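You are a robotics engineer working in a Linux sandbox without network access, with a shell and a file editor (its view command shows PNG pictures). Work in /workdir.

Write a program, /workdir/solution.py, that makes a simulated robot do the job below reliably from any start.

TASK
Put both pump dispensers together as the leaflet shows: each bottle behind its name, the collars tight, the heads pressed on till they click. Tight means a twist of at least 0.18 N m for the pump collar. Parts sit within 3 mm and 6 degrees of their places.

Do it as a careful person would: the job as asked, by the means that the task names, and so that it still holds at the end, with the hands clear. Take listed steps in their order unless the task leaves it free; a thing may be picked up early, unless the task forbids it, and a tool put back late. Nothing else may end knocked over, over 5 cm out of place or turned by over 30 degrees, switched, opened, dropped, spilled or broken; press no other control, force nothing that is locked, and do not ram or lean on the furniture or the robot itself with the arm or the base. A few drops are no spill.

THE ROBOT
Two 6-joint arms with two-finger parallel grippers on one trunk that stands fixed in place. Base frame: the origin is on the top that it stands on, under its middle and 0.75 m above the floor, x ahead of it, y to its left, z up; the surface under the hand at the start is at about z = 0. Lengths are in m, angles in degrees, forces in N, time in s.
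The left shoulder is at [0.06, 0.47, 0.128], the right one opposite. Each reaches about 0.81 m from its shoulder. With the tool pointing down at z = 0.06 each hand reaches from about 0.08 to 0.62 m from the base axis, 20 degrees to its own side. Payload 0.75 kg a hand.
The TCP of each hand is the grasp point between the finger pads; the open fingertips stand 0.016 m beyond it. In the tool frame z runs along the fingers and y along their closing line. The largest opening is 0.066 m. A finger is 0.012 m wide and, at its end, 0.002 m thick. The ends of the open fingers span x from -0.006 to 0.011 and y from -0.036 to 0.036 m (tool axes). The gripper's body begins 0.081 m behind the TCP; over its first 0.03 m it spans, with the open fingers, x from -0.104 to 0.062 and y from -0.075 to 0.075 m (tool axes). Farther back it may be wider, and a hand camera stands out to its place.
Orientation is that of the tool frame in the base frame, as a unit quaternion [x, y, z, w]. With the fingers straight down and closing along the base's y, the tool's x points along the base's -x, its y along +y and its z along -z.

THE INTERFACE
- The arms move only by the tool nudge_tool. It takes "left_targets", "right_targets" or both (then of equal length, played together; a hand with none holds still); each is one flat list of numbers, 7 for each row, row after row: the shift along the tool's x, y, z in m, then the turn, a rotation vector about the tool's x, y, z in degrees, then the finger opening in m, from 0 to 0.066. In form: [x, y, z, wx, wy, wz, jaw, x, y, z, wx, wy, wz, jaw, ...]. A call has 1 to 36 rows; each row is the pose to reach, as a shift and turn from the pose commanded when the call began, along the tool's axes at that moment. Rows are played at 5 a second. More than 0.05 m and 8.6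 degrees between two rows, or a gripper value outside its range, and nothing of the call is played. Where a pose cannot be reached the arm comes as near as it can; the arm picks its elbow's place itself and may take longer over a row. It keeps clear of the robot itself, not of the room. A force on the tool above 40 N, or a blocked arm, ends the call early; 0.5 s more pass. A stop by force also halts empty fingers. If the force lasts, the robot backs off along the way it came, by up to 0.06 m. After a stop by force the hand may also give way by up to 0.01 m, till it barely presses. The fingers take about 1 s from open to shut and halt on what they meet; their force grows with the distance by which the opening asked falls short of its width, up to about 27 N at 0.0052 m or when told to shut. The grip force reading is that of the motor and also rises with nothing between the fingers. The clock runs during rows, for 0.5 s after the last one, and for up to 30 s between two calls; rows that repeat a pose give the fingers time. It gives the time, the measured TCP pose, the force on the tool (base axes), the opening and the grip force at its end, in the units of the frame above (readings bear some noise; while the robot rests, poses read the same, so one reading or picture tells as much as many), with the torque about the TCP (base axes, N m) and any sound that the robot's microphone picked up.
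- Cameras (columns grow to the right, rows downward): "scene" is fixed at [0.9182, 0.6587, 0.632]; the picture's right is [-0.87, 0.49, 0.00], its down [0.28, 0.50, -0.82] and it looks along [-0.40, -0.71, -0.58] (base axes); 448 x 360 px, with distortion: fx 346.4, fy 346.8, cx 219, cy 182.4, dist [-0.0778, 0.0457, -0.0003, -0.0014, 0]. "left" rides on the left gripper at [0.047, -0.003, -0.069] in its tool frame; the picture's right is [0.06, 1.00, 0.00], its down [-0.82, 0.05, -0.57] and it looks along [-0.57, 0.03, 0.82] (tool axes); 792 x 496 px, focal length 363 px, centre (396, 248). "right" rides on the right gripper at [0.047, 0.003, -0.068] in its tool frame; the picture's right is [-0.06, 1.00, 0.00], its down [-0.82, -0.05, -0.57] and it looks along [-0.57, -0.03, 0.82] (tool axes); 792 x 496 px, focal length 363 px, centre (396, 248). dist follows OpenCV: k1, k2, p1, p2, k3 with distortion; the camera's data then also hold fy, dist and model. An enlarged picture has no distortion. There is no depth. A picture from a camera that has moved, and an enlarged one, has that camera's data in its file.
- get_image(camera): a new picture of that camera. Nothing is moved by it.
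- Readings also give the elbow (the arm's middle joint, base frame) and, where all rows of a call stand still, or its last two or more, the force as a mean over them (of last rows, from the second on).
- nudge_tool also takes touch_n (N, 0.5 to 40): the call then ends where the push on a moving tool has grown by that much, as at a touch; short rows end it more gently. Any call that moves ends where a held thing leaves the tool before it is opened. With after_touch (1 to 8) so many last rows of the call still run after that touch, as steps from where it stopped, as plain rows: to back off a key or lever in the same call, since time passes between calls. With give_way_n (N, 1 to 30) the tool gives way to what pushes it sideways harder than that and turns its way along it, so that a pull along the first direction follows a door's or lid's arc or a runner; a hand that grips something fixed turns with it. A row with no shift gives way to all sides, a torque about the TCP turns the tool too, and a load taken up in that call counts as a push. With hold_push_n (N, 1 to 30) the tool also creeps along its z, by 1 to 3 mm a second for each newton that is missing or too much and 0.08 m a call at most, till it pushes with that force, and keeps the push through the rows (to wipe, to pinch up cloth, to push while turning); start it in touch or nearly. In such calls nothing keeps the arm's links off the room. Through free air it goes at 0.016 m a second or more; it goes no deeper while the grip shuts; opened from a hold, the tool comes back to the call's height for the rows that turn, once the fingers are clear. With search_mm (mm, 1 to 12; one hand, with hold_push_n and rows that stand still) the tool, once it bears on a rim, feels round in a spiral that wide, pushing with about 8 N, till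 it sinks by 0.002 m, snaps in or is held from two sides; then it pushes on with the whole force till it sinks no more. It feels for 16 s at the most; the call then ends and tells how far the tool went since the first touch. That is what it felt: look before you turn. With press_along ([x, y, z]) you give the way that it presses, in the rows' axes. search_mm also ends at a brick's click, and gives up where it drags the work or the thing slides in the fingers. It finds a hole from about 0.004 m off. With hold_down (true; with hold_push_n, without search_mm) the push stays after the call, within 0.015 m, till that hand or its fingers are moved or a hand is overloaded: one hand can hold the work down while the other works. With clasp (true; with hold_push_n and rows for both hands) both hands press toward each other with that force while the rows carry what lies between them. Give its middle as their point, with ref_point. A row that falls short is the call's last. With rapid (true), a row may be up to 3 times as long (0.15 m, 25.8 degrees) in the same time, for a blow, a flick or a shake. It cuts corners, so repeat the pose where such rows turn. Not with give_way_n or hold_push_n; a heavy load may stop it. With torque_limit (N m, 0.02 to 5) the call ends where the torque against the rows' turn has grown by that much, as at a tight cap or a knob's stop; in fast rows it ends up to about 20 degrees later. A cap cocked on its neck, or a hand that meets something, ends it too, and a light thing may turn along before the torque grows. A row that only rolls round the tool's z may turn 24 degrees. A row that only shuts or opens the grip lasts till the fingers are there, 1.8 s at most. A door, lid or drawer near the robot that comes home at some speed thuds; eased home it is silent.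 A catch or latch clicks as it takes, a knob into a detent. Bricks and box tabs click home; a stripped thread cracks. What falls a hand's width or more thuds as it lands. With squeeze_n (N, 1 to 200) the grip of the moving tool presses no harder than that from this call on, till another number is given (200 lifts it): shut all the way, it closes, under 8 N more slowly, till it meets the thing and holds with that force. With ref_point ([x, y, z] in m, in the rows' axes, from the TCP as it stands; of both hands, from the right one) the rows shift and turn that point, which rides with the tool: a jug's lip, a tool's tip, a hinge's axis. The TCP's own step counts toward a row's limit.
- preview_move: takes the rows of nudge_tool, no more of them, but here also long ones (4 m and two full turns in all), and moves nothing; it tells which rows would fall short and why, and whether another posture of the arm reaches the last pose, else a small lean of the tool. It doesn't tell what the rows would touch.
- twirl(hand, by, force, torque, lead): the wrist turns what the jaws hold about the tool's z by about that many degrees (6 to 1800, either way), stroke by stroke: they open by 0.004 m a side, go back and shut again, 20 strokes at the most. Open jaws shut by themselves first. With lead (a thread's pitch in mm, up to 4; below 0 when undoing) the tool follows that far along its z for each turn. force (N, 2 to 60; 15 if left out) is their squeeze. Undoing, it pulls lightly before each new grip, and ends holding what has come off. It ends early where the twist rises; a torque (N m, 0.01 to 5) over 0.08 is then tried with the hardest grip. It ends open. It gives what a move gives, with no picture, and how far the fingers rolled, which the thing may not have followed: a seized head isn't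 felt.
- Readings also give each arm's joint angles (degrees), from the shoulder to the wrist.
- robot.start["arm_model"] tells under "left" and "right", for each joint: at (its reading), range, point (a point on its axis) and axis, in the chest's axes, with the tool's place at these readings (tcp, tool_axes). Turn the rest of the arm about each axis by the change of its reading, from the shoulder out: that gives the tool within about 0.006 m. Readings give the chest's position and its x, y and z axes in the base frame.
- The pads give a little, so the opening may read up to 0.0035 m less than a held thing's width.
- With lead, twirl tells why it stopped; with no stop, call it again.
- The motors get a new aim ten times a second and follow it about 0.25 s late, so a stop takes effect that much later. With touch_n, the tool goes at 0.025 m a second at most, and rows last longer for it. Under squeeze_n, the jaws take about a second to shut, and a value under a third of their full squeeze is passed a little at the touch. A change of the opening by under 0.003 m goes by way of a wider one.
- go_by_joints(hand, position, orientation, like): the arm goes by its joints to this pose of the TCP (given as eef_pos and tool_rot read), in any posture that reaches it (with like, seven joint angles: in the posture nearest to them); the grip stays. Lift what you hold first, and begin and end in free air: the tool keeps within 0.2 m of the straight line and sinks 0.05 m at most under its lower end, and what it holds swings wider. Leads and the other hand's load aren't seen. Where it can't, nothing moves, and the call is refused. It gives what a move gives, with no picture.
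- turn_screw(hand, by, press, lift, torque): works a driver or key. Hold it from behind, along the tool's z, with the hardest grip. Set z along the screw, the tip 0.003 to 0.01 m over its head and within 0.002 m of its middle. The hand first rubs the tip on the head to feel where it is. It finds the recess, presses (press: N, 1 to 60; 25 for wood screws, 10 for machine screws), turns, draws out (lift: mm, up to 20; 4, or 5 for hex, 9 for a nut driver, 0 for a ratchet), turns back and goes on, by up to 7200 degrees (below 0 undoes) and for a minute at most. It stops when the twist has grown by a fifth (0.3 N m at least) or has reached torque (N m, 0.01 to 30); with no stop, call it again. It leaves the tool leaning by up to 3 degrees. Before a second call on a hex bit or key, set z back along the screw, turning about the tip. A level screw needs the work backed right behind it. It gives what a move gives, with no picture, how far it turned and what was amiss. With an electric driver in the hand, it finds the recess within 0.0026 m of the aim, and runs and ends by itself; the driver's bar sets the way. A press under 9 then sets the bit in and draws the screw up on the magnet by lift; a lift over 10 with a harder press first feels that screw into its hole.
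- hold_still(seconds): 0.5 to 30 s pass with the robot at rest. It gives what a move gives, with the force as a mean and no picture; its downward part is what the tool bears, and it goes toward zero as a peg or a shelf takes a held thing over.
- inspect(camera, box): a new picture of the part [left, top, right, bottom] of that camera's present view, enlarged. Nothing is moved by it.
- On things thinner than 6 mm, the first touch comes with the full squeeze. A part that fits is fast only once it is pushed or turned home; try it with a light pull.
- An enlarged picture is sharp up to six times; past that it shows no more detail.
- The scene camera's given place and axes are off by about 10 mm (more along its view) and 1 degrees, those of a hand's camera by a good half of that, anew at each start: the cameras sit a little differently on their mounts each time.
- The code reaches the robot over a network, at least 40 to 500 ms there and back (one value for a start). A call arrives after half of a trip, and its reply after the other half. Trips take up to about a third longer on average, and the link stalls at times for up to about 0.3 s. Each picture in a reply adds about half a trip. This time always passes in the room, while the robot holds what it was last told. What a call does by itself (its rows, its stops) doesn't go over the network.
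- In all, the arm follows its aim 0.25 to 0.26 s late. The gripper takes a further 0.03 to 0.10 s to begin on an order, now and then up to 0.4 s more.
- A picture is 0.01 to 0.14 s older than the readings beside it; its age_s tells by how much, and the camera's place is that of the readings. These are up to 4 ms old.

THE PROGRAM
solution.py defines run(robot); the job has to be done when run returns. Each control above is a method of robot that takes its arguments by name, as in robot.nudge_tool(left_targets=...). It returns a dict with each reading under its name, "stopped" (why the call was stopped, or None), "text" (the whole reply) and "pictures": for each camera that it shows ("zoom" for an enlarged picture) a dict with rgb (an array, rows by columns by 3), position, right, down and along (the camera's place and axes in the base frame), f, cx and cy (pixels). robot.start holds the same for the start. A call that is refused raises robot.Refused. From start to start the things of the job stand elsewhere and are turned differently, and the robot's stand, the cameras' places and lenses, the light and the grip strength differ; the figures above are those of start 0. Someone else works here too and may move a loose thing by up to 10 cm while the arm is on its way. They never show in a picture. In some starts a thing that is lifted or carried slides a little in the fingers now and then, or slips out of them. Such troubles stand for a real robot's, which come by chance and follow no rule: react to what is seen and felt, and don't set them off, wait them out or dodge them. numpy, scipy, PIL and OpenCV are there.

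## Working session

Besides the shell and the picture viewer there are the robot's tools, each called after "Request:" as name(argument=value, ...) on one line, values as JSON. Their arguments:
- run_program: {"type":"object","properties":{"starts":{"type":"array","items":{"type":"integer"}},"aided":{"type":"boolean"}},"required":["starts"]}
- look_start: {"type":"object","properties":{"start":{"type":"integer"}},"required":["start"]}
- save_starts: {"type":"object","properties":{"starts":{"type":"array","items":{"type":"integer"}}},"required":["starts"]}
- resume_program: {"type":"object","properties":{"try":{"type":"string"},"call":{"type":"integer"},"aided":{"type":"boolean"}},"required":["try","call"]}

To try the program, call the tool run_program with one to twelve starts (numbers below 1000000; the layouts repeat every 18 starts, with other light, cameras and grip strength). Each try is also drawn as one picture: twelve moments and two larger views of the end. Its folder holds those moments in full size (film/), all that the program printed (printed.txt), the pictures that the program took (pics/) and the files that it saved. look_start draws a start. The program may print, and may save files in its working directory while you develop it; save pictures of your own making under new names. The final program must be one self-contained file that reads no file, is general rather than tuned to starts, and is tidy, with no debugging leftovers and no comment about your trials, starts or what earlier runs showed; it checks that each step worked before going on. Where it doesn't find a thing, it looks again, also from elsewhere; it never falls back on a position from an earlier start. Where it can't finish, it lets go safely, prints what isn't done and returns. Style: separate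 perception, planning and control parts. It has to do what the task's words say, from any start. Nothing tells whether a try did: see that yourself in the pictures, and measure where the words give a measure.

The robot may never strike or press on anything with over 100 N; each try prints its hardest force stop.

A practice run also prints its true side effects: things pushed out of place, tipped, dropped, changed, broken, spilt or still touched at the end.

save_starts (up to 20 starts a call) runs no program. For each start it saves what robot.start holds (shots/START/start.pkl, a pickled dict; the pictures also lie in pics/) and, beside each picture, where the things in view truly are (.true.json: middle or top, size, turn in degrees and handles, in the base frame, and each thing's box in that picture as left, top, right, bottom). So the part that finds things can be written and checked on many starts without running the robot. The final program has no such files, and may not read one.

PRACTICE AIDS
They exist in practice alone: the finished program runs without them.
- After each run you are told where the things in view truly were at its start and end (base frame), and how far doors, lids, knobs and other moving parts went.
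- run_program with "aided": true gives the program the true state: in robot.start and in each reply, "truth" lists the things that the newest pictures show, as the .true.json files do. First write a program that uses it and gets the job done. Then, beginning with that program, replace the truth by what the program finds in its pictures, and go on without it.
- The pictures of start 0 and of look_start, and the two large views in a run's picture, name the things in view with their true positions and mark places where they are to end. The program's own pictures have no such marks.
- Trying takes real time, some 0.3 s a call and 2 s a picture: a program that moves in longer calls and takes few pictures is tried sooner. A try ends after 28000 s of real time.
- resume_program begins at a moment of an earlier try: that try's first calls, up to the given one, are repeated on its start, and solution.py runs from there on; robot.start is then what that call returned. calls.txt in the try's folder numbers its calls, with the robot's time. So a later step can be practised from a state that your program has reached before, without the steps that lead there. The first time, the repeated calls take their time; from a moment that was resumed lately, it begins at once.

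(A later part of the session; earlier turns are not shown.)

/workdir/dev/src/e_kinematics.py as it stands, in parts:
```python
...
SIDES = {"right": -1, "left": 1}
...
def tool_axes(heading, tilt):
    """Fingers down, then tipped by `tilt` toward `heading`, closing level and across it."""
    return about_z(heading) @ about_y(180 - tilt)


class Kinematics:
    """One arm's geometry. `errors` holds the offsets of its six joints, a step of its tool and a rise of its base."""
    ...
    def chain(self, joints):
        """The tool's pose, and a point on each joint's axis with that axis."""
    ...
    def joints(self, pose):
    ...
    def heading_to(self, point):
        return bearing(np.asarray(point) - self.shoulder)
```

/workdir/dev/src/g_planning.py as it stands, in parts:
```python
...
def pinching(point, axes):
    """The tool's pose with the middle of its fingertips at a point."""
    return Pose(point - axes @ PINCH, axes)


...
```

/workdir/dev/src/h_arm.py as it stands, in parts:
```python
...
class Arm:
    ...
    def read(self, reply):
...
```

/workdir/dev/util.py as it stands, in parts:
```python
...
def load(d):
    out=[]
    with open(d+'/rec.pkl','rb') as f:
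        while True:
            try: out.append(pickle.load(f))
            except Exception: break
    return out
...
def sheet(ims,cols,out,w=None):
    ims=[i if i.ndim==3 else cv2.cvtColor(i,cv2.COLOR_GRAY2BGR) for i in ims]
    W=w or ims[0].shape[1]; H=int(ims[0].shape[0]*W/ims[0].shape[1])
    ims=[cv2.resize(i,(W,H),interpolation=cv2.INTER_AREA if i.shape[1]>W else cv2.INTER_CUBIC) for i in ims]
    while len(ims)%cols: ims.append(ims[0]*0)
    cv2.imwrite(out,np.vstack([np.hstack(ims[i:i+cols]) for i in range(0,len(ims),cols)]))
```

```bash
cd /workdir/dev; cat src/h_arm.py src/i_skills.py wrap.py mk.sh x5.py mock.py
```

```text
# --------------------------------------------------------------------------
# Control: moving a soft arm with friction in its joints
# --------------------------------------------------------------------------

ROW_SHIFT, ROW_TURN, ROWS_PER_CALL = 48.0, 8.3, 36
JOINT_STIFFNESS = np.radians([43, 265, 227, 78, 37, 10.4])


class Arm:
    """One arm: where it is, where it has been told to be, and the rows that move it."""

    def __init__(self, robot, side):
        self.robot, self.side = robot, side
        self.nominal, self.model = Kinematics(side), Kinematics(side)
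        self.aim = None
        self.jaw = JAW_OPEN
        self.heard = ""
        self.read(robot.start)

    @property
    def pose(self):
        return self.model.pose(self.joints)

    def read(self, reply):
        mirror = -SIDES[self.side]
        joints = np.delete(reply[f"{self.side}_joint angles"], 2) * [mirror, 1, 1, mirror, 1, mirror]
        told = Pose(1000 * np.asarray(reply[f"{self.side}_eef_pos"]),
                    Rotation.from_quat(reply[f"{self.side}_tool_rot"]).as_matrix())
        trust = 1 / np.repeat([0.1, 0.05], 3)
        slopes = self.nominal.jacobian(joints) * trust[:, None]
        self.joints = joints + np.linalg.solve(slopes.T @ slopes + np.eye(6) / 0.03 ** 2,
                                               slopes.T @ (trust * told.step_from(self.nominal.pose(joints))))
        self.gap = 1000 * reply[f"{self.side}_finger_gap"]
        self.force = np.asarray(reply[f"{self.side}_ft_force"], float)
        self.torque = np.asarray(reply[f"{self.side}_wrist_torque"], float)

    def lag(self, joints, ways=0):
        """How far each joint stays off its command: its sag under gravity, and friction against the way it moves."""
        tool, points, axes = self.nominal.chain(joints)
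        load = sum(mass * np.cross(place - points, -UP) * (np.arange(6) < carriers)[:, None]
                   for mass, place, carriers in ((1.45, points[2], 2), (0.4, points[3], 3), (0.22, tool.p, 6)))
        sag = (load * axes).sum(1) * 0.00981 / JOINT_STIFFNESS
        return sag - ways * (np.array([0.28, 0.42, 0.3, 0.17, 0.13, 0.27]) + 0.27 * np.abs(sag))

    def take_command(self):
        """Gives the arm a known command, from which all later rows are reckoned."""
        self.aim = self.model.joints(self.pose.raised(12))
        command = self.nominal.pose(self.aim)
        self.read(self.robot.go_by_joints(hand=self.side, position=(command.p / 1000).tolist(),
                                          orientation=Rotation.from_matrix(command.R).as_quat().tolist()))

    def play(self, aims, rest=0, **options):
        """Plays joint commands, each in as many rows as it needs, and then `rest` rows that stand still."""
        track = [self.aim]
        for aim in np.clip(aims, JOINT_LOW - 5, JOINT_HIGH + 1.5):
            step = self.nominal.pose(aim).step_from(self.nominal.pose(track[-1]))
            count = max(np.linalg.norm(step[:3]) / ROW_SHIFT, np.linalg.norm(step[3:]) / ROW_TURN)
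            track += list(np.linspace(track[-1], aim, int(count) + 2)[1:])
        track = track[1:] + track[-1:] * rest
        while track:
            back, rows = self.nominal.pose(self.aim).inverse(), []
            for aim in track[:ROWS_PER_CALL]:
                step = back @ self.nominal.pose(aim)
                if np.linalg.norm(rotvec_of(step.R)) > 170:
                    break
                rows.append([*step.p / 1000, *rotvec_of(step.R), np.clip(self.jaw / 1000, 0, 0.066)])
            reply = self.robot.nudge_tool(**{f"{self.side}_targets": np.ravel(rows).tolist()}, **options)
            self.read(reply)
            self.aim, track = track[len(rows) - 1], track[len(rows):]
            if "commanded pose is now" in reply["text"]:
                self.aim = self.joints
            if reply["stopped"]:
                raise Trouble(f"a move was stopped ({reply['stopped']})")

    def aims_through(self, poses, speed):
        """Joint commands that draw the tool along straight lines through the poses, at `speed` mm a row."""
        path, start = [self.joints], self.pose
        for pose in poses:
            step = pose.step_from(start)
            count = max(np.linalg.norm(step[:3]) / speed, np.linalg.norm(step[3:]) / 7)
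            path += [self.model.joints(start.stepped(step * share)) for share in np.linspace(0, 1, int(count) + 2)[1:]]
            start = pose
        aims, ways = [], np.zeros(6)
        for before, joints in zip(path, path[1:]):
            ways = np.clip(ways + (joints - before) / 0.08, -1, 1)
            aims.append(joints - self.lag(joints, ways))
        return aims

    def go(self, *poses, speed=35.0, jaw=None, rest=1):
        self.jaw = self.jaw if jaw is None else jaw
        self.play(self.aims_through(poses, speed), rest)

    def set_jaw(self, jaw, **options):
        """Opens or shuts the fingers, with the arm slack where it stands."""
        self.jaw = jaw
        self.play([self.joints - self.lag(self.joints)], rest=3, **options)

    def miss(self, goal, point=PINCH):
        """The shift of a point of the tool, and the turn, that are left to the goal."""
        return (goal @ Pose(point)).step_from(self.pose @ Pose(point))

    def settle(self, goal, point=PINCH, across=0.7, height=1.2, angle=1.2, tries=8):
        """Brings a point of the tool exactly to its goal, moving as few joints as the tolerances allow."""
        trust = 1 / np.array([0.55 * across, 0.55 * across, height, angle, angle, angle])
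        urge = np.zeros(6)
        for attempt in range(tries + 1):
            miss = self.miss(goal, point)
            there = np.hypot(*miss[:2]) < across and abs(miss[2]) < height and np.linalg.norm(miss[3:]) < 1.3 * angle
            if there or attempt == tries:
                return there
            slopes = self.model.jacobian(self.joints, point) * trust[:, None]
            for used in ([3], [4], [1], [3, 4], [1, 4], [1, 3], [3, 4, 5], [1, 3, 4, 5], [0, 3, 4, 5], [0, 1, 3, 4, 5],
                         [1, 2, 3, 4, 5], [0, 1, 2, 3, 4, 5]):
                change = np.zeros(6)
                change[used] = np.linalg.lstsq(slopes[:, used], miss * trust, rcond=None)[0]
                if np.linalg.norm(miss * trust - slopes @ change) < 0.95:
                    break
            before, ways = self.joints, np.sign(change) * (np.abs(change) > 0.04)
            urge *= urge * ways > 0
            self.play([before + change - self.lag(before + change, ways) + urge], rest=1)
            stuck = (self.joints - before) * ways < 0.4 * np.abs(change)
            urge = np.where(stuck, np.clip(urge + 0.1 * ways + 0.3 * change, -0.8, 0.8), 0)


# --------------------------------------------------------------------------
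# Control: what one hand does with its tray and its dispenser
# --------------------------------------------------------------------------


class Hand:
    """An arm with its camera, and where it has seen its things."""

    def __init__(self, robot, side):
        self.side, self.inward = side, -SIDES[side]
        self.arm = Arm(robot, side)
        self.camera = HandCamera(robot, self.arm)
        self.tray = self.holder = None
        self.loose = {}

    def over(self, x, outward, z, heading, tilt):
        """A tool pose that is given alike for both hands: y counts outward, the heading inward."""
        return Pose((x, -self.inward * outward, z), tool_axes(self.inward * heading, tilt))

    def looking_at(self, point, heading, tilt, distance):
        """The tool pose whose camera has a point in the middle of its picture."""
        axes, mount = tool_axes(heading, tilt), self.camera.mount
        return Pose(point - axes @ (mount @ (UP * distance)), axes)

    def wake(self):
        self.arm.take_command()
        self.arm.go(Pose((430, self.arm.pose.p[1], 250), tool_axes(0, 0)), self.over(450, 290, 250, 0, -10))

    def learn_mount(self):
        for x, heading in ((450, 60), (430, 90), (480, 30)):
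            self.arm.go(self.over(x, 220, 200, heading, -5), jaw=12)
            shots = []
            for jaw in (12, 36, JAW_OPEN):
                self.arm.set_jaw(jaw)
                shots.append((self.camera.picture(), self.arm.gap))
            if self.camera.find_mount(shots) > 0.55:
                return
        raise Trouble(f"the {self.side} camera does not show its fingers")

    def survey_tray(self):
        """Finds the tray, and learns the arm's errors by looking at it from several places."""
        laden = Shape([tray_shape(self.inward)] + [Placed(kind.shape, home_on_tray(kind, self.inward))
                                                   for kind in KINDS if kind is not SPRING], 3.5)
        for x, outward in ((450, 290), (430, 230), (480, 350)):
            self.arm.go(self.over(x, outward, 250, 0, -10), jaw=JAW_OPEN, rest=2)
            guess = Pose((x - 10, -self.inward * (outward + 40), TRAY_TOP))
            match = locate(self.camera.view(), laden, guess, 110, (20, 20, 12, 3, 3, 5), range(-32, 33, 4), step=4)
            if match.score > 0.4:
                break
        else:
            raise Trouble(f"the {self.side} tray is not to be seen")
        self.tray = self.camera.add_sighting("tray", TRAY_TOP, match)["tray"]
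        for ahead, heading, tilt, distance in ((130, -30, 0, 270), (170, 15, 15, 330), (110, 65, -5, 280)):
            point = self.tray @ (ahead, 50 * self.inward, 20)
            self.arm.go(self.looking_at(point, self.inward * heading, tilt, distance), rest=2)
            match = locate(self.camera.view(), laden, self.tray, 18, (10, 10, 6, 2, 2, 3), (-2, 0, 2), step=2, keep=2)
            if match.score > 0.4:
                self.tray = self.camera.add_sighting("tray", TRAY_TOP, match)["tray"]
        self.loose = {kind: self.tray @ home_on_tray(kind, self.inward) for kind in KINDS}

    def search_holder(self):
        for x, outward, heading in ((450, 90, 25), (520, 110, 40), (420, 120, 70)):
            self.arm.go(self.over(x, outward, 200, heading, 0), jaw=JAW_OPEN, rest=2)
            view = self.camera.view()
            match = max((locate(view, HOLDER, Pose((x, y, 0)), 60, (20, 20, 2, 1, 1, 6), range(-90, 90, 6), step=3, keep=1)
                         for x in (420, 540, 660) for y in (-120, 0, 120)), key=lambda match: match.score * min(match.count, 250))
            if match.score > 0.4:
                self.holder = Pose((*match.pose.p[:2], 0), about_z(wrap(match.pose.yaw, 180)))
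                return
        raise Trouble("the holder is not to be seen")

    def bulk(self, without=None):
        return np.vstack([self.tray @ tray_bulk(self.inward)]
                         + [pose @ kind.bulk for kind, pose in self.loose.items() if kind is not without])

    def park(self):
        self.arm.go(self.over(440, 300, 220, 25, 10))

# ---- development wrapper ----
import pickle, time, traceback
np.set_printoptions(precision=2, suppress=True, linewidth=220)
_f=open('log.txt','w')
def log(*a): print('%4d %5.0f'%(REC.n,REC.clock),*a,file=_f,flush=True)
class Rec:
    def __init__(s,robot):
        global REC; REC=s
        s.robot=robot; s.start=robot.start; s.Refused=robot.Refused; s.f=open('rec.pkl','wb'); s.n=0; s.tag=''; s.clock=0; s.truth=robot.start.get('truth',[])
        s.put('start',{},robot.start)
    def put(s,name,kw,r):
        r2={k:v for k,v in r.items() if k!='pictures'}
        r2['pictures']={k:{a:b for a,b in v.items() if a!='rgb'} for k,v in r.get('pictures',{}).items()} if name in('start','get_image','inspect') else {}
        if name not in('start','get_image','inspect'): r2.pop('truth',None)
        pickle.dump((s.n,s.tag,name,kw,r2),s.f); s.f.flush(); s.n+=1; s.clock=r.get('clock',s.clock)
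        if 'clock' in r: s.last=r
        if name in('get_image','inspect'): s.truth=r.get('truth',[])
        elif name!='start':
            x=[l for l in r['text'].split('\n') if l and not l.startswith(('left_','right_','chest','clock','stops so far')) and 'joints allow' not in l]
            if x or r['stopped']: log('   >>',x,r['stopped'])
    def __getattr__(s,name):
        def f(**kw):
            r=getattr(s.robot,name)(**kw); s.put(name,kw,r); return r
        return f
def run(robot):
    robot=Rec(robot)
    try: main(robot)
    except BaseException: log(traceback.format_exc()); print(traceback.format_exc()[-150:])
    log('cpu',time.process_time())
def draw(view,items,gamma=0.7):
    im=np.uint8(255*(view.rgb[...,::-1]/255)**gamma).copy()
    for shape,pose in items:
        _,px,n=view.outline(shape,pose)
        if len(px)==0: continue
        off,cl=view.edges_near(px,n,2)
        for (x,y),o,c in zip(px,off,cl): cv2.circle(im,(int(x*16),int(y*16)),12,(0,255,0) if c>0.3 and abs(o)<1 else (0,0,255),-1,cv2.LINE_AA,4)
    return im
def P(p): return '(%.1f %.1f %.1f y%.1f l%.1f)'%(*p.p,p.yaw,p.lean)
def truth(name,near):
    T=[t for t in REC.truth if name in t['name'] and 'board' not in t['name']]
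    if not T: return '-'
    t=min(T,key=lambda t:np.hypot(*(np.array(t['centre'][:2])*1000-near[:2])))
    return 'TRUE(%d %d z%d..%d y%d l%d)'%(*np.rint(np.array(t['centre'][:2])*1000),*np.rint(np.array(t['foot_top_z'])*1000),t['yaw']-90,t['tilt'])
def spy(cls,name,fmt):
    f=getattr(cls,name) if cls else globals()[name]
    def g(*a,**k):
        t=time.process_time(); r=f(*a,**k); t=time.process_time()-t; x=fmt(r,*a,**k)
        if x: log(name,x,'%.1fs'%t if t>0.5 else '')
        return r
    setattr(cls,name,g) if cls else globals().__setitem__(name,g)
#!/bin/bash
cd /workdir/dev; cat src/*.py wrap.py "$@" > ../solution.py; python3 -c "import ast;ast.parse(open('../solution.py').read())"
spy(None,'locate',lambda r,v,sh,g,span,*a,**k:'%s sc %.2f n %d span %d'%(P(r.pose),r.score,r.count,span))
spy(HandCamera,'find_mount',lambda r,s,*a:'%.2f %s'%(r,s.mount.step_from(s.told_mount)))
spy(HandCamera,'add_sighting',lambda r,s,n,*a:'%s %s %s'%(P(r[n]),truth('bottle' if n=='tray' else 'holder',r[n].p),s.arm.model.errors))
def main(robot):
    H={s:Hand(robot,s) for s in SIDES}
    for h in H.values(): h.wake()
    for h in H.values():
        h.learn_mount(); h.survey_tray(); h.search_holder(); log(P(h.holder),truth('holder',h.holder.p))
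        a=h.arm; rng=np.random.default_rng(0)
        for p,t in (((410,-46*h.inward,150),22),((450,-170*h.inward,70),22),((640,-170*h.inward,80),34)):
            g=Pose(p,tool_axes(a.model.heading_to(p),t)); a.go(g.raised(40),g); N=[]
            for k in range(4):
                n=robot.n; ok=a.settle(g); N.append(robot.n-n); g=g.shifted(rng.normal(0,1.5,3))
            log('settle',N)
        a.go(a.pose.raised(80)); h.park()
# smoke test: kinematic robot, stale pictures, matches echo their guess
import os,sys,pickle
os.environ['OMP_NUM_THREADS']=os.environ['OPENBLAS_NUM_THREADS']='1'
os.makedirs('/tmp/mock',exist_ok=True); os.chdir('/tmp/mock')
exec(compile(open('/workdir/solution.py').read(),'/workdir/solution.py','exec'))
_refine=refine
def refine(sights,pose,prior,anchor=None,reaches=()):
    m=_refine(sights,pose,prior,anchor,(2,)); return Match(anchor or pose,0.9,200,stiffness([.3]*6))
_loc=locate
def locate(view,shape,guess,span,sigmas,turns=(0,),**k):
    if shape is HOLDER and span>50: guess=Pose((600,-40,0),about_z(10))
    return Match(guess,0.9,200,stiffness([.3]*6))
class Mock:
    class Refused(Exception): pass
    def __init__(s,n):
        s.start=pickle.load(open(f'/workdir/shots/{n}/start.pkl','rb')); s.A={h:Arm(s,h) for h in SIDES}; s.q={h:a.joints for h,a in s.A.items()}; s.cmd={}; s.gap={h:.066 for h in SIDES}; s.t=0
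        s.m={h:a.pose.inverse()@eye_of(s.start['pictures'][h]) for h,a in s.A.items()}
    def to(s,h,p):
        a=s.A[h]; c=a.nominal.joints(p); assert np.linalg.norm(a.nominal.pose(c).p-p.p)<.1,'unreachable'
        s.q[h]=np.clip(s.q[h],c+a.lag(c,1),c+a.lag(c,-1))
    def reply(s):
        r=dict(s.start,pictures={},text='',stopped=None,clock=s.t)
        for h,q in s.q.items():
            p=s.A[h].nominal.pose(q); m=-SIDES[h]
            r.update({h+'_eef_pos':p.p/1000,h+'_tool_rot':Rotation.from_matrix(p.R).as_quat(),h+'_joint angles':np.insert(q*[m,1,1,m,1,m],2,0),h+'_finger_gap':s.gap[h]})
        return r
    def go_by_joints(s,hand,position,orientation):
        s.cmd[hand]=Pose(np.array(position)*1000,Rotation.from_quat(orientation).as_matrix()); s.to(hand,s.cmd[hand]); return s.reply()
    def nudge_tool(s,**kw):
        for h in SIDES:
            if h+'_targets' in kw:
                rows=np.reshape(kw[h+'_targets'],(-1,7)); assert 0<len(rows)<=36; c=s.cmd[h]; s.t+=len(rows)*.2+.6
                for x in rows:
                    p=c@Pose(x[:3]*1000,turn(x[3:6])); d=p.step_from(s.cmd[h]); assert np.linalg.norm(d[:3])<50 and np.linalg.norm(d[3:])<8.6 and 0<=x[6]<=.066,d
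                    s.cmd[h]=p; s.to(h,p); s.gap[h]=x[6]
                f=sys._getframe()
                while f and 'kind' not in f.f_locals: f=f.f_back
                if x[6]==0: s.gap[h]=(f.f_locals['kind'].width-1 if f else 6)/1000
        return s.reply()
    def hold_still(s,seconds): return s.reply()
    def get_image(s,camera):
        p=s.start['pictures'][camera]
        if camera!='scene': e=s.A[camera].nominal.pose(s.q[camera])@s.m[camera]; p=dict(p,position=e.p/1000,right=e.R[:,0],down=e.R[:,1],along=e.R[:,2])
        return dict(pictures={camera:p},text='',stopped=None)
    def inspect(s,camera,box): return dict(pictures={'zoom':s.get_image(camera)['pictures'][camera]},text='',stopped=None)
run(Mock(int(sys.argv[1]) if sys.argv[1:] else 3)); print(''.join(open('log.txt').readlines()[-12:]))
```

View /workdir/start0/pics/000_scene.png

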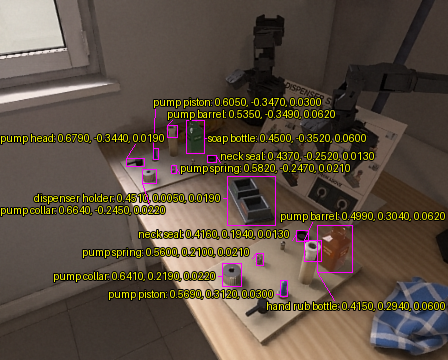

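```bash
cd /workdir; ls; ls runs; ls shots; cat dev/util.py; cat dev/plot.py dev/lagdata.py; ls runs/012_start3 runs/012_start3/pics | head -50; python3 -c "
import json
d=json.load(open('shots/0/pics/000_scene.true.json')) if 0 else None
"; ls shots/0 shots/0/pics
```

```text
dev
pics
runs
shots
solution.py
start0
002_start10
003_start10
004_start1
004_start10
004_start14
004_start5
005_start10
006_start11
007_start0
007_start2
007_start3
008_start0
009_start0
010_start0
010_start1
011_start16
011_start3
011_start5
012_start16
012_start3
0
1
10
11
12
13
14
15
16
17
2
3
4
5
6
7
8
9
import pickle,glob,cv2,numpy as np,os
np.set_printoptions(precision=4,suppress=True,linewidth=200)
def load(d):
    out=[]
    with open(d+'/rec.pkl','rb') as f:
        while True:
            try: out.append(pickle.load(f))
            except Exception: break
    return out
def pics(d):
    out=[]; last=None; files=sorted((f for f in glob.glob(d+'/pics/*.png') if not os.path.basename(f).startswith('000_')),key=lambda f:int(os.path.basename(f).split('_')[0]))
    for n,tag,name,kw,r in load(d):
        if 'left_eef_pos' in r: last=r
        if name in('get_image','inspect'):
            (k,p),=r['pictures'].items(); p=dict(p); p['file']=files[len(out)] if len(out)<len(files) else None; p['n']=n; p['tag']=tag; p['cam']=kw['camera']; p['read']=last; p['truth']=r.get('truth'); p['zoom']=name=='inspect'
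            out.append(p)
    return out
def rgb(p): return cv2.imread(p['file'])[...,::-1].copy()
def sheet(ims,cols,out,w=None):
    ims=[i if i.ndim==3 else cv2.cvtColor(i,cv2.COLOR_GRAY2BGR) for i in ims]
    W=w or ims[0].shape[1]; H=int(ims[0].shape[0]*W/ims[0].shape[1])
    ims=[cv2.resize(i,(W,H),interpolation=cv2.INTER_AREA if i.shape[1]>W else cv2.INTER_CUBIC) for i in ims]
    while len(ims)%cols: ims.append(ims[0]*0)
    cv2.imwrite(out,np.vstack([np.hstack(ims[i:i+cols]) for i in range(0,len(ims),cols)]))
import numpy as np,cv2
def plot(series,title='',W=400,H=260):
    im=np.full((H,W,3),255,np.uint8); P=np.vstack([np.c_[x,y] for x,y in series]); lo,hi=P.min(0),P.max(0); hi=hi+1e-6
    cols=[(200,0,0),(0,0,220),(0,150,0),(150,0,150),(0,150,200),(90,90,90)]
    for (x,y),c in zip(series,cols*5):
        q=(np.c_[x,y]-lo)/(hi-lo)*[W-60,-(H-45)]+[50,H-22]; q=q.astype(np.int32)
        cv2.polylines(im,[q],False,c,1,cv2.LINE_AA)
        for p in q: cv2.circle(im,tuple(map(int,p)),2,c,-1)
    for t,p in((title,(60,14)),('%.2f'%hi[1],(0,28)),('%.2f'%lo[1],(0,H-22)),('%.2f'%lo[0],(45,H-4)),('%.2f'%hi[0],(W-50,H-4))): cv2.putText(im,t,p,0,0.45,(0,0,0),1,cv2.LINE_AA)
    return im
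from util import *; from plot import plot
exec(open('../solution.py').read().split('# ---- dev')[0])
def calls(run):
    cmd={}; out=[]; prev={}
    for n,tag,name,kw,r in load(run):
        for h in SIDES:
            K=Kinematics(h); path=None
            if name=='go_by_joints' and kw['hand']==h: cmd[h]=Pose(np.array(kw['position'])*1000,Rotation.from_quat(kw['orientation']).as_matrix())
            if 'clock' not in r: continue
            a=Arm(None,h); a.read(r)
            if name=='nudge_tool' and h+'_targets' in kw:
                rows=np.reshape(kw[h+'_targets'],(-1,7)); P=[cmd[h]]+[cmd[h]@Pose(x[:3]*1000,turn(x[3:6])) for x in rows]; cmd[h]=P[-1]
                if 'commanded pose is now' in r['text']: cmd[h]=K.pose(a.joints)
                else: out.append(dict(n=n,h=h,tag=tag,aims=np.array([K.joints(p) for p in P]),q=a.joints,q0=prev[h],r=r,run=run))
            prev[h]=a.joints
    return out
runs/012_start3:
calls.txt
film
film.png
log.txt
pics
printed.txt
rec.pkl
solution.py

runs/012_start3/pics:
000_left.json
000_left.png
000_right.json
000_right.png
000_scene.json
000_scene.png
009_right.json
009_right.png
011_right.json
011_right.png
014_right.json
014_right.png
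016_right.json
016_right.png
019_right.json
019_right.png
021_right.json
021_right.png
024_right.json
024_right.png
026_right.json
026_right.png
065_left.json
065_left.png
068_left.json
068_left.png
070_left.json
070_left.png
073_left.json
073_left.png
075_left.json
075_left.png
078_left.json
078_left.png
080_left.json
080_left.png
083_left.json
083_left.png
shots/0:
pics
start.pkl

shots/0/pics:
000_left.json
000_left.png
000_left.true.json
000_right.json
000_right.png
000_right.true.json
000_scene.json
000_scene.png
000_scene.true.json
```

```bash
cd /workdir/dev; python3 -c "
from util import *
d='../runs/012_start3/pics/'
sheet([cv2.imread(d+f) for f in ['016_right.png','024_right.png','026_right.png','078_left.png']],2,'/tmp/a.png')
"; ls ../pics; cat ../runs/012_start3/log.txt | cut -c1-250; python3 -c "
import json
for t in json.load(open('/workdir/shots/0/pics/000_scene.true.json')): print(t)" | cut -c1-330 | head -30
```

```text
  12    17 find_mount 0.95 [ 7.4  -2.81 -8.21 -0.07  0.04  0.05] 0.9s
  14    21 locate (442.4 -345.9 6.8 y-2.0 l3.8) sc 0.60 n 706 span 110 1.9s
  14    21 add_sighting (447.1 -319.5 8.0 y-0.8 l0.0) TRUE(447 -327 z8..112 y-2 l0) [ 0.   -0.25 -0.36  2.93 -1.37 -0.73  0.    0.   -0.02 -0.11 -0.01 -0.02  0.43] 
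  16    26 locate (449.8 -321.4 13.0 y-0.7 l0.9) sc 0.73 n 482 span 18 
  16    26 add_sighting (452.0 -317.0 8.0 y-2.5 l0.0) TRUE(447 -327 z8..112 y-2 l0) [ 0.    0.35 -0.87  2.94 -1.91  0.99  0.12  0.11  0.02 -0.37 -0.29  0.02  0.23] 
  18    30 locate (454.2 -315.9 9.6 y-2.6 l0.7) sc 0.75 n 408 span 18 
  18    30 add_sighting (453.5 -318.1 8.0 y-1.8 l0.0) TRUE(447 -327 z8..112 y-2 l0) [ 0.01 -0.21  0.14  2.8  -2.79  0.17  0.38  0.29 -0.25 -0.05 -0.14  0.   -0.33] 
  20    33 locate (454.7 -318.5 8.6 y-1.6 l0.2) sc 0.68 n 403 span 18 
  20    33 add_sighting (454.4 -318.2 8.0 y-1.6 l0.0) TRUE(447 -327 z8..112 y-2 l0) [ 0.01 -0.01 -0.11  2.73 -2.62  0.07  0.19  0.4  -0.3  -0.16 -0.22  0.   -0.31] 
  22    37 locate (380.7 -181.6 -1.7 y86.0 l0.8) sc 0.15 n 168 span 60 
  22    37 locate (460.9 53.2 0.0 y-4.4 l0.0) sc 0.09 n 61 span 60 
  22    37 locate (469.5 160.9 0.0 y-68.3 l0.0) sc 0.17 n 19 span 60 
  22    37 locate (594.4 -57.4 -1.5 y-67.7 l2.1) sc 0.28 n 441 span 60 
  22    37 locate (586.9 -6.8 -1.0 y23.6 l1.1) sc 0.29 n 377 span 60 
  22    37 locate (590.5 93.0 -2.9 y19.2 l0.6) sc 0.63 n 242 span 60 
  22    37 locate (650.7 -80.0 -1.7 y19.1 l0.8) sc 0.51 n 336 span 60 
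  22    37 locate (621.0 6.8 -2.7 y19.2 l0.6) sc 0.85 n 382 span 60 
  22    37 locate (648.8 64.8 -3.0 y-70.8 l0.6) sc 0.50 n 312 span 60 
  22    37 (621.0 6.8 0.0 y19.2 l0.0) TRUE(619 -3 z0..38 y18 l0)
  30    52 settle [2, 0, 1, 4]
  36    60 settle [1, 1, 1, 2]
  48    77 settle [2, 4, 4, 1]
  57    90 find_mount 0.94 [-2.29  0.58 -7.99 -0.05 -0.35 -0.2 ] 0.8s
  59    95 locate (445.0 372.7 8.0 y0.9 l0.8) sc 0.71 n 668 span 110 1.7s
  59    95 add_sighting (446.4 367.5 8.0 y0.6 l0.0) TRUE(447 368 z8..112 y-1 l0) [-0.   -0.07 -0.09 -0.55 -0.29  0.17  0.   -0.   -0.01  0.02 -0.    0.    0.14] 
  61    99 locate (445.0 366.0 9.3 y0.6 l0.1) sc 0.72 n 485 span 18 
  61    99 add_sighting (448.1 367.1 8.0 y-0.5 l0.0) TRUE(447 368 z8..112 y-1 l0) [ 0.   -0.04 -0.18 -0.38 -0.26  1.25  0.09 -0.29  0.13  0.13  0.07  0.03 -0.51] 
  63   103 locate (448.9 366.1 8.2 y-0.6 l0.2) sc 0.72 n 423 span 18 
  63   103 add_sighting (448.4 366.4 8.0 y-0.9 l0.0) TRUE(447 368 z8..112 y-1 l0) [ 0.   -0.14  0.06 -0.43 -0.56  1.62  0.67 -0.44  0.01 -0.01  0.17  0.04 -0.23] 
  65   107 locate (448.5 365.9 7.7 y-0.8 l0.2) sc 0.73 n 413 span 18 
  65   107 add_sighting (448.3 366.5 8.0 y-0.9 l0.0) TRUE(447 368 z8..112 y-1 l0) [ 0.    0.02 -0.06 -0.41 -0.48  1.7   1.09 -0.24  0.01  0.08  0.09  0.04  0.4 ] 
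  67   112 locate (458.7 -74.0 0.0 y5.3 l0.1) sc 0.09 n 31 span 60 
  67   112 locate (480.6 -7.2 -0.8 y-77.0 l1.0) sc 0.12 n 245 span 60 
  67   112 locate (394.6 169.6 -0.5 y-90.7 l0.4) sc 0.12 n 184 span 60 
  67   112 locate (589.6 -62.4 -0.2 y-71.7 l0.1) sc 0.59 n 289 span 60 
  67   112 locate (560.0 25.3 1.2 y-72.0 l0.7) sc 0.44 n 364 span 60 
  67   112 locate (588.8 83.2 1.1 y18.4 l0.3) sc 0.50 n 329 span 60 
  67   112 locate (647.1 -91.2 -0.1 y18.3 l0.2) sc 0.53 n 329 span 60 
  67   112 locate (617.7 -3.7 0.8 y18.3 l0.2) sc 0.87 n 365 span 60 
  67   112 locate (646.5 54.2 1.0 y-71.7 l0.2) sc 0.44 n 352 span 60 
  67   112 (617.7 -3.7 0.0 y18.3 l0.0) TRUE(619 -3 z0..38 y18 l0)
  75   126 settle [2, 0, 4, 1]
  95   152 settle [8, 5, 1, 5]
 108   170 settle [7, 1, 2, 2]
 110   174 cpu 14.994388856
time_s
things
```

View /tmp/a.png

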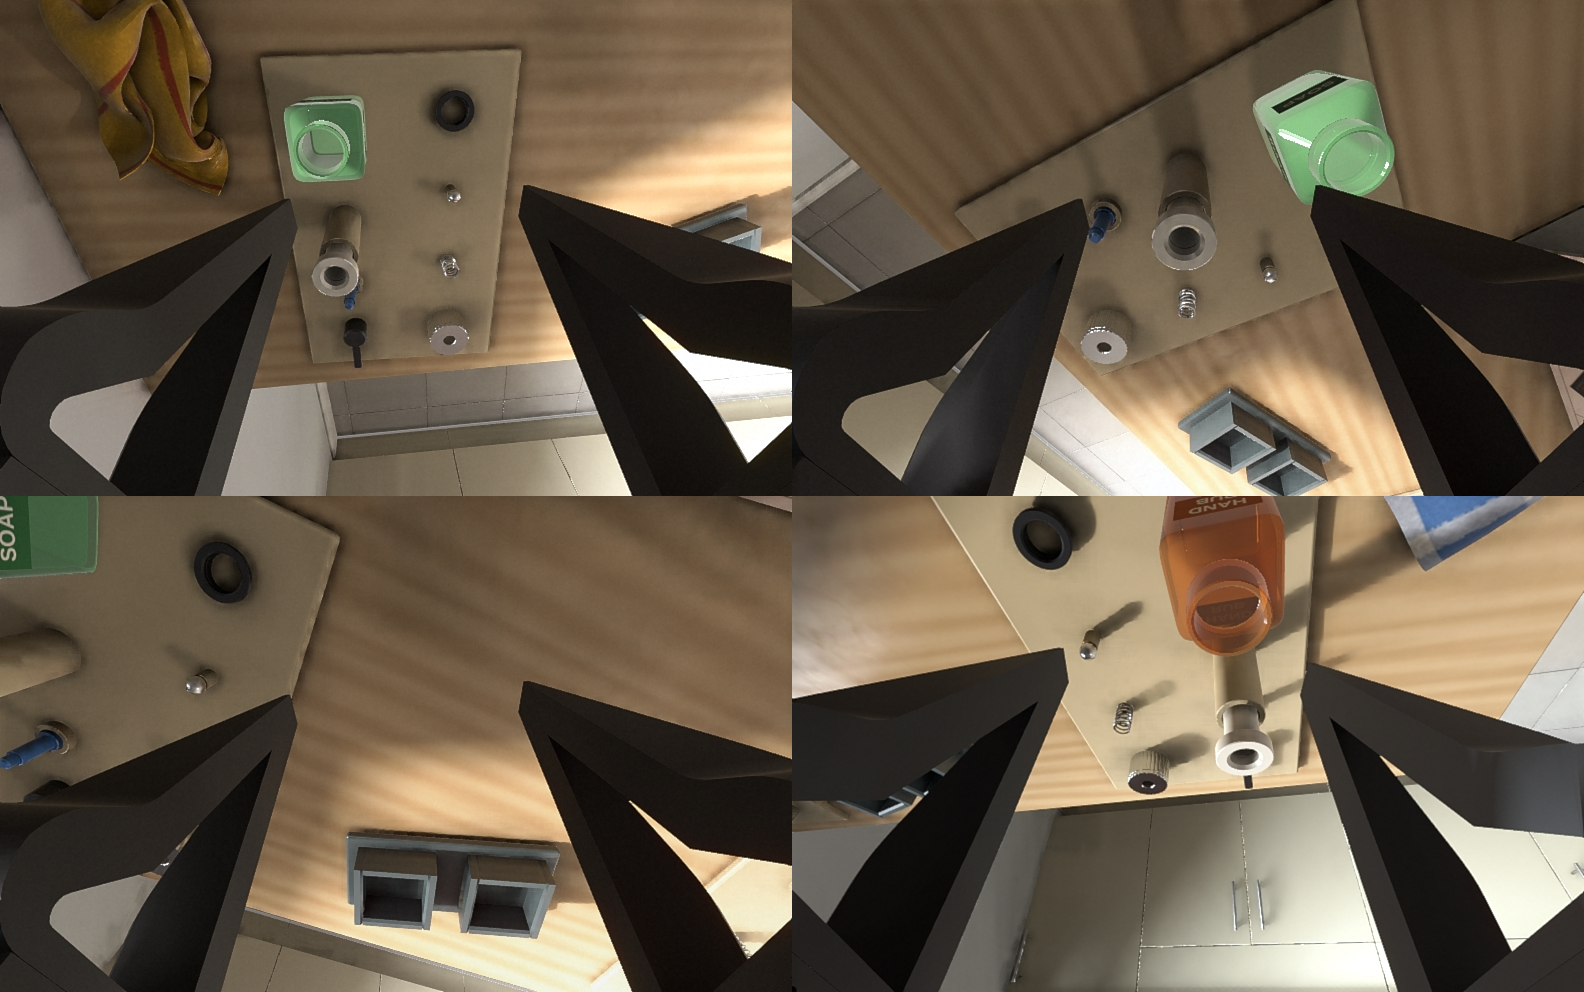

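```bash
cd /workdir; ls runs/002_start10/pics runs/003_start10/pics | tr '\n' ' '; python3 -c "
import json
for t in json.load(open('/workdir/shots/0/pics/000_scene.true.json'))['things']: print(t)" | cut -c1-300 | head -12; python3 - <<'E'
import json,glob
for i in range(18):
    T={}
    for f in glob.glob(f'/workdir/shots/{i}/pics/*.true.json'):
        for t in json.load(open(f))['things']: T[t['name']]=t
    h=T['dispenser holder']; print(i,h['centre'][:2],h['yaw']-90, [ (T[k]['centre'][:2]) for k in ('soap bottle','hand rub bottle') if k in T])
E
```

```text
runs/002_start10/pics: 000_left.json 000_left.png 000_right.json 000_right.png 000_scene.json 000_scene.png 003_scene.json 003_scene.png 004_zoom.json 004_zoom.png 005_zoom.json 005_zoom.png 006_zoom.json 006_zoom.png 007_zoom.json 007_zoom.png 008_zoom.json 008_zoom.png 009_zoom.json 009_zoom.png 010_zoom.json 010_zoom.png 011_zoom.json 011_zoom.png 012_zoom.json 012_zoom.png 013_zoom.json 013_zoom.png 014_zoom.json 014_zoom.png  runs/003_start10/pics: 000_left.json 000_left.png 000_right.json 000_right.png 000_scene.json 000_scene.png {'name': 'dispenser holder', 'centre': [0.451, 0.005, 0.019], 'size': [0.18, 0.085, 0.038], 'yaw': 75.0, 'tilt': 0, 'foot_top_z': [0.0, 0.038], 'box': [227, 176, 275, 225]}
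{'name': 'soap bottle', 'centre': [0.45, -0.352, 0.06], 'size': [0.05, 0.05, 0.104], 'yaw': 92.0, 'tilt': 0, 'foot_top_z': [0.008, 0.112], 'box': [186, 120, 204, 153]}
{'name': 'neck seal', 'centre': [0.437, -0.252, 0.013], 'size': [0.032, 0.032, 0.01], 'yaw': -88.0, 'tilt': 0, 'foot_top_z': [0.008, 0.018], 'box': [207, 155, 216, 162]}
{'name': 'pump barrel', 'centre': [0.535, -0.349, 0.062], 'size': [0.032, 0.03, 0.107], 'yaw': -88.0, 'tilt': 0, 'foot_top_z': [0.008, 0.115], 'box': [167, 125, 177, 137]}
{'name': 'valve ball', 'centre': [0.507, -0.25, 0.027], 'size': [0.012, 0.012, 0.012], 'yaw': -88.0, 'tilt': 0, 'foot_top_z': [0.021, 0.033]}
{'name': 'pump spring', 'centre': [0.582, -0.247, 0.021], 'size': [0.015, 0.015, 0.025], 'yaw': -88.0, 'tilt': 0, 'foot_top_z': [0.008, 0.033], 'box': [171, 165, 176, 173]}
{'name': 'pump piston', 'centre': [0.605, -0.347, 0.03], 'size': [0.015, 0.015, 0.044], 'yaw': -88.0, 'tilt': 0, 'foot_top_z': [0.008, 0.052], 'box': [153, 148, 158, 159]}
{'name': 'hand rub bottle', 'centre': [0.415, 0.294, 0.06], 'size': [0.05, 0.05, 0.104], 'yaw': 96.0, 'tilt': 0, 'foot_top_z': [0.008, 0.112], 'box': [317, 225, 352, 272]}
{'name': 'neck seal', 'centre': [0.416, 0.194, 0.013], 'size': [0.032, 0.032, 0.01], 'yaw': -84.0, 'tilt': 0, 'foot_top_z': [0.008, 0.018], 'box': [296, 230, 308, 241]}
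{'name': 'pump barrel', 'centre': [0.499, 0.304, 0.062], 'size': [0.032, 0.03, 0.107], 'yaw': -84.0, 'tilt': 0, 'foot_top_z': [0.008, 0.115], 'box': [304, 240, 321, 261]}
{'name': 'valve ball', 'centre': [0.485, 0.202, 0.027], 'size': [0.012, 0.012, 0.012], 'yaw': -84.0, 'tilt': 0, 'foot_top_z': [0.021, 0.033]}
{'name': 'pump spring', 'centre': [0.56, 0.21, 0.021], 'size': [0.015, 0.015, 0.025], 'yaw': -84.0, 'tilt': 0, 'foot_top_z': [0.008, 0.033], 'box': [256, 253, 263, 265]}
0 [0.451, 0.005] -15.0 [[0.45, -0.352], [0.415, 0.294]]
1 [0.43, 0.028] 25.0 [[0.435, -0.316], [0.447, 0.366]]
2 [0.558, -0.02] 33.0 [[0.453, -0.347], [0.442, 0.315]]
3 [0.619, -0.003] 18.0 [[0.447, -0.327], [0.447, 0.368]]
4 [0.532, 0.038] -2.0 [[0.439, -0.333], [0.422, 0.336]]
5 [0.445, -0.021] 38.0 [[0.446, -0.34], [0.432, 0.285]]
6 [0.432, 0.022] 30.0 [[0.455, -0.352], [0.442, 0.326]]
7 [0.493, 0.004] -13.0 [[0.442, -0.321], [0.465, 0.375]]
8 [0.502, 0.001] -6.0 [[0.452, -0.32], [0.427, 0.304]]
9 [0.427, -0.011] -26.0 [[0.458, -0.34], [0.443, 0.291]]
10 [0.506, -0.009] -14.0 [[0.436, -0.311], [0.437, 0.296]]
11 [0.522, -0.065] -2.0 [[0.449, -0.347], [0.417, 0.293]]
12 [0.455, -0.012] 21.0 [[0.443, -0.314], [0.425, 0.305]]
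13 [0.593, -0.055] 16.0 [[0.452, -0.353], [0.411, 0.328]]
14 [0.619, -0.062] -10.0 [[0.443, -0.334], [0.444, 0.357]]
15 [0.614, -0.045] 6.0 [[0.452, -0.338], [0.425, 0.28]]
16 [0.547, 0.015] 0.0 [[0.453, -0.344], [0.43, 0.301]]
17 [0.535, -0.008] 2.0 [[0.462, -0.327], [0.416, 0.314]]
```

```bash
cd /workdir/dev; python3 -c "
from util import *
d='../runs/002_start10/pics/'
fs=sorted(glob.glob(d+'*zoom.png'))
print([cv2.imread(f).shape for f in fs])
sheet([cv2.imread(f) for f in fs[:6]],3,'/tmp/a.png')
"
```

```text
[(358, 448, 3), (358, 448, 3), (358, 448, 3), (358, 448, 3), (358, 448, 3), (358, 448, 3), (358, 448, 3), (358, 448, 3), (358, 448, 3), (358, 448, 3), (358, 448, 3)]
```

View /tmp/a.png

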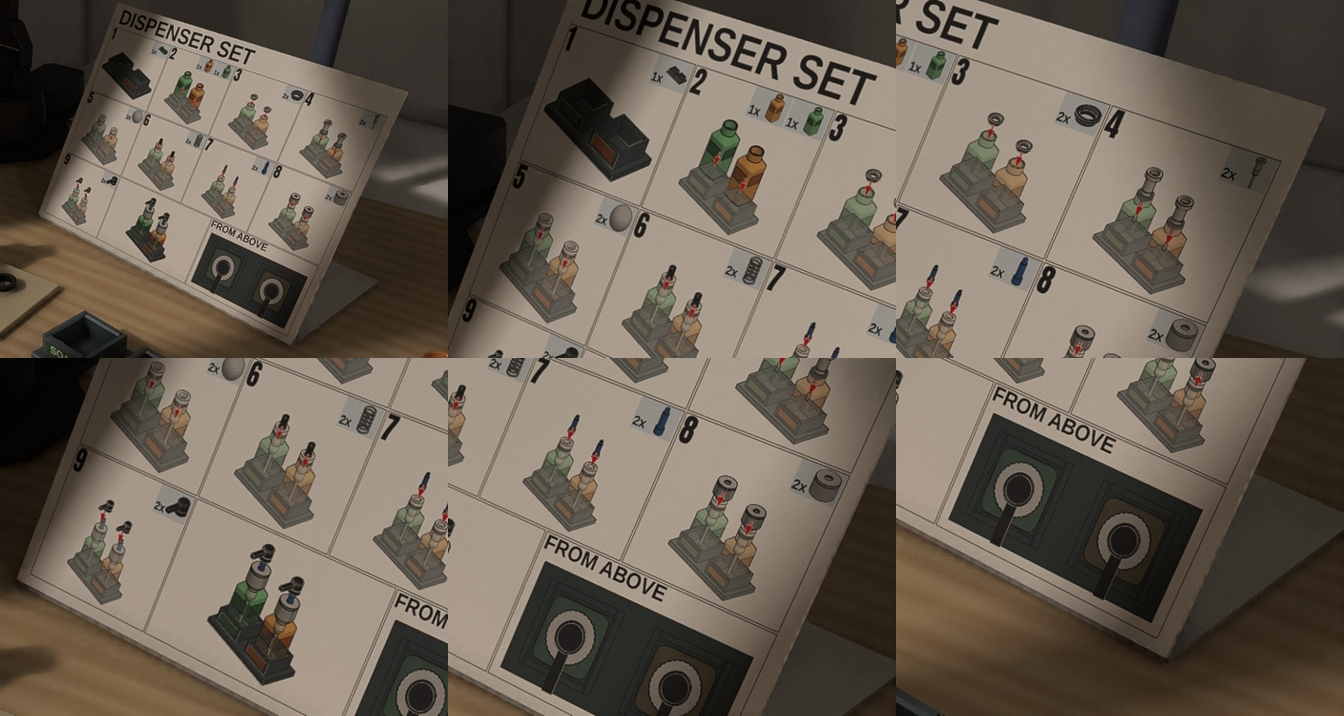

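```bash
cd /workdir; python3 - <<'E'
import json,glob
names=set()
for i in range(18):
    T={}
    for f in glob.glob(f'/workdir/shots/{i}/pics/*.true.json'):
        for t in json.load(open(f))['things']: T[t['name']]=t
    names|=set(T)
    for k,t in T.items():
        if 'leaf' in k or 'instr' in k or 'card' in k: print(i,k,t['centre'],t['size'],t['yaw'],t['tilt'])
print(names)
E
cat dev/x2.py dev/x3.py | head -70
```

```text
1 dispenser leaflet [0.189, -0.069, 0.133] [0.42, 0.193, 0.265] 83.0 0
16 dispenser leaflet [0.226, -0.106, 0.133] [0.42, 0.193, 0.265] 85.0 0
{'neck seal', 'pump barrel', 'pump collar', 'checked towel', 'pump head', 'valve ball', 'hand rub bottle', 'dispenser leaflet', 'pump piston', 'dispenser holder', 'soap bottle', 'pump spring'}
def main(robot):
    rig=Rig(robot); rng=np.random.default_rng(1); D=[]
    for a in rig.arms.values():
        rig.take_command(a); sg=SIDES[a.side]
        a.go(Pose((430,a.pose.p[1],250),tool_axes(0,5)),Pose((450,300*sg,250),tool_axes(-20*sg,10)))
    R,L=rig.arms['right'],rig.arms['left']
    R.go(Pose((410,-46,200),tool_axes(50,22)),Pose((410,-46,140),tool_axes(50,22)))
    L.go(Pose((480,420,170),tool_axes(-7,22)))
    A={a:a.aim.copy() for a in(R,L)}
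    def do(tag,offs,rest=1):
        rig.play({a:[A[a]+o for o in offs] for a in A},rest); D.append((tag,offs[-1],R.joints-A[R],L.joints-A[L]))
    Z=np.zeros(6); I=np.eye(6)
    for js,amp,n in (([0,4,5],0.9,12),([3],0.7,10),([2],1.4,10),([1],2.2,14)):
        m=I[js].sum(0)
        for x in np.r_[np.linspace(0,amp,n+1)[1:],np.linspace(amp,-amp,2*n+1)[1:]]: do('ramp%s'%js,[m*x],0)
        do('x',[Z])
    B=np.array([2,3.2,2,1.4,1.4,1.6])
    for k in range(10):
        o=rng.uniform(-.2,.2,6); do('all',[o-B*.5,o-B,o-B,o-B*.5,o])
    for k in range(10):
        o=rng.uniform(-.2,.2,6); do('allslow',[o-B*x for x in(.5,1,1,.5,.3,.15,.05,0)])
    m=I[3:].sum(0); o0=o*(1-m)
    for k in range(10):
        o=o0+rng.uniform(-.2,.2,6)*m; do('wrist',[o-B*m*x for x in(1,1,0)])
    for k in range(10):
        o=o0+rng.uniform(-.2,.2,6)*m; do('wristslow',[o-B*m*x for x in(1,1,.5,.2,0)])
    for k in range(10):
        o=rng.uniform(-.2,.2,6); do('dither',[o-B*x for x in(.6,-.55,.5,-.45,.4,-.35,.3,-.25,.2,-.1,0)])
    for k in range(3): do('hold',[o],5)
    pickle.dump(D,open('lag.pkl','wb'))
def main(robot):
    rig=Rig(robot); rng=np.random.default_rng(1); D=[]
    for a in rig.arms.values():
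        rig.take_command(a); sg=SIDES[a.side]
        a.go(Pose((430,a.pose.p[1],250),tool_axes(0,5)),Pose((450,300*sg,250),tool_axes(-20*sg,10)))
    a=rig.arms['right']
    a.go(Pose((410,-46,200),tool_axes(50,22)),Pose((410,-46,160),tool_axes(50,22)))
    def note(tag,r):
        rig.read(r); Z=about_z(-50); e=a.pose.step_from(a.command); D.append((tag,np.r_[a.joints-a.aim,Z@e[:3],Z@r['right_ft_force'],Z@r['right_wrist_torque']]))
    def nud(tag,steps,jaw=0.066,**kw):
        r=robot.nudge_tool(right_targets=[float(v) for s in steps for v in (*(s[:3]/1000),*s[3:],jaw)],**kw); a.command=a.command@Pose().stepped(steps[-1]); a.aim=a.nominal.joints(a.command); note(tag,r)
    I=np.eye(6); Z=I[0]*0
    for amp in (0,1e-3,0.05,0.3):
        for k in range(12): nud('shift%g'%amp,[I[1]*amp*(-1)**k])
    for k in range(12): nud('roll',[I[5]*2*(-1)**k])
    for k in range(12): nud('outback',[I[5]*2,Z])
    for k in range(12): nud('long hold',[I[1]*0.3*(-1)**k]*6)
    for k in range(8): nud('jaw',[Z],jaw=0.05+0.01*(k%2))
    for k in range(12): nud('touch',[I[1]*0.3*(-1)**k],touch_n=30)
    for k in range(12):
        try: note('joints',robot.go_by_joints(hand='right',position=(a.command.p/1000).tolist(),orientation=Rotation.from_matrix(a.command.R).as_quat().tolist()))
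        except robot.Refused as e: log(e)
    down=a.command.R.T@-UP
    for k in range(10):
        nud('up',[np.r_[-down*x,0,0,0] for x in (20,40,35,25,25)]); nud('down',[np.r_[down*x,0,0,0] for x in (5,10,15,20,25,25)])
    for k in range(4): nud('push',[Z]*2,hold_push_n=3,press_along=down.tolist()); log(D[-1])
    for t in dict.fromkeys(d[0] for d in D):
        e=np.array([d[1] for d in D if d[0]==t]); log(t,'sd',e.std(0)); log('     mean',e.mean(0))
    pickle.dump(D,open('lag.pkl','wb'))
```

```bash
cd /workdir/dev; cat > /tmp/t.py <<'E'
import sys; sys.path.insert(0,'/workdir/dev')
from util import *
exec(''.join(open(f).read() for f in sorted(glob.glob('/workdir/dev/src/*.py'))))
for d in sorted(glob.glob('/workdir/runs/*')):
    try: R=load(d)
    except Exception: continue
    for x in R:
        t=[t for t in x[4].get('truth',[]) or [] if 'leaf' in t['name']]
        if t: print(d[-12:],t[0]['centre'],t[0]['yaw']); break
for side in SIDES:
  K=Kinematics(side)
  for p,h,t in (((412,-5,28),0,10),((412,-5,28),0,25),((450,-5,28),0,25),((520,-5,28),0,45),((412,-5+46*SIDES[side],110),None,22),((412,-5+46*SIDES[side],125),None,0),((412,-5+46*SIDES[side],125),None,34)):
    h=K.heading_to(p) if h is None else h
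    T=pinching(np.array(p,float),tool_axes(h,t)); q=K.joints(T); _,pts,_=K.chain(q); print(side,p,round(h),t,q.round(0),'elbow',pts[2].round(),'wrist',pts[3].round())
ims=[cv2.imread(f'/workdir/shots/{i}/pics/000_scene.png')[40:260,170:448] for i in range(18)]
sheet([np.uint8(255*(i/255)**0.7) for i in ims],6,'/tmp/a.png')
E
python3 /tmp/t.py
```

```text
s/004_start1 [0.189, -0.069, 0.133] 83.0
s/010_start1 [0.189, -0.069, 0.133] 83.0
/011_start16 [0.226, -0.106, 0.133] 85.0
/012_start16 [0.226, -0.106, 0.133] 85.0
right (412, -5, 28) 0 10 [56. 49. 49. -8. 77. 57.] elbow [ 210. -250.  279.] wrist [378.  -5. 238.]
right (412, -5, 28) 0 25 [ 60.  43.  64. -24.  63.  70.] elbow [ 182. -255.  308.] wrist [325.  -5. 222.]
right (450, -5, 28) 0 25 [ 57.  48.  55. -23.  65.  64.] elbow [ 203. -251.  286.] wrist [363.  -5. 222.]
right (520, -5, 28) 0 45 [ 56.  52.  55. -46.  55.  78.] elbow [ 212. -244.  267.] wrist [372.  -5. 181.]
right (412, -51, 110) 50 22 [50. 24. 79. -0. 55.  0.] elbow [ 175. -334.  377.] wrist [ 363. -110.  308.]
right (412, -51, 125) 50 0 [50. 44. 38. -0. 97.  0.] elbow [ 222. -277.  301.] wrist [414. -49. 338.]
right (412, -51, 125) 50 34 [50. 17. 91.  0. 38. -0.] elbow [ 154. -358.  397.] wrist [ 337. -140.  303.]
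left (412, -5, 28) 0 10 [-56.  52.  43.   8.  79. -57.] elbow [212. 243. 266.] wrist [378.  -5. 238.]
left (412, -5, 28) 0 25 [-61.  45.  60.  24.  65. -69.] elbow [184. 248. 299.] wrist [325.  -5. 222.]
left (450, -5, 28) 0 25 [-57.  50.  50.  23.  67. -64.] elbow [204. 244. 275.] wrist [363.  -5. 222.]
left (520, -5, 28) 0 45 [-57.  54.  51.  45.  56. -76.] elbow [212. 238. 256.] wrist [372.  -5. 181.]
left (412, 41, 110) -51 22 [-51.  26.  76.   0.  56.  -0.] elbow [177. 327. 372.] wrist [363. 100. 308.]
left (412, 41, 125) -51 0 [-51.  48.  32.  -0. 100.   0.] elbow [227. 267. 285.] wrist [414.  39. 338.]
left (412, 41, 125) -51 34 [-51.  19.  89.  -0.  39.   0.] elbow [157. 352. 393.] wrist [338. 131. 303.]
```

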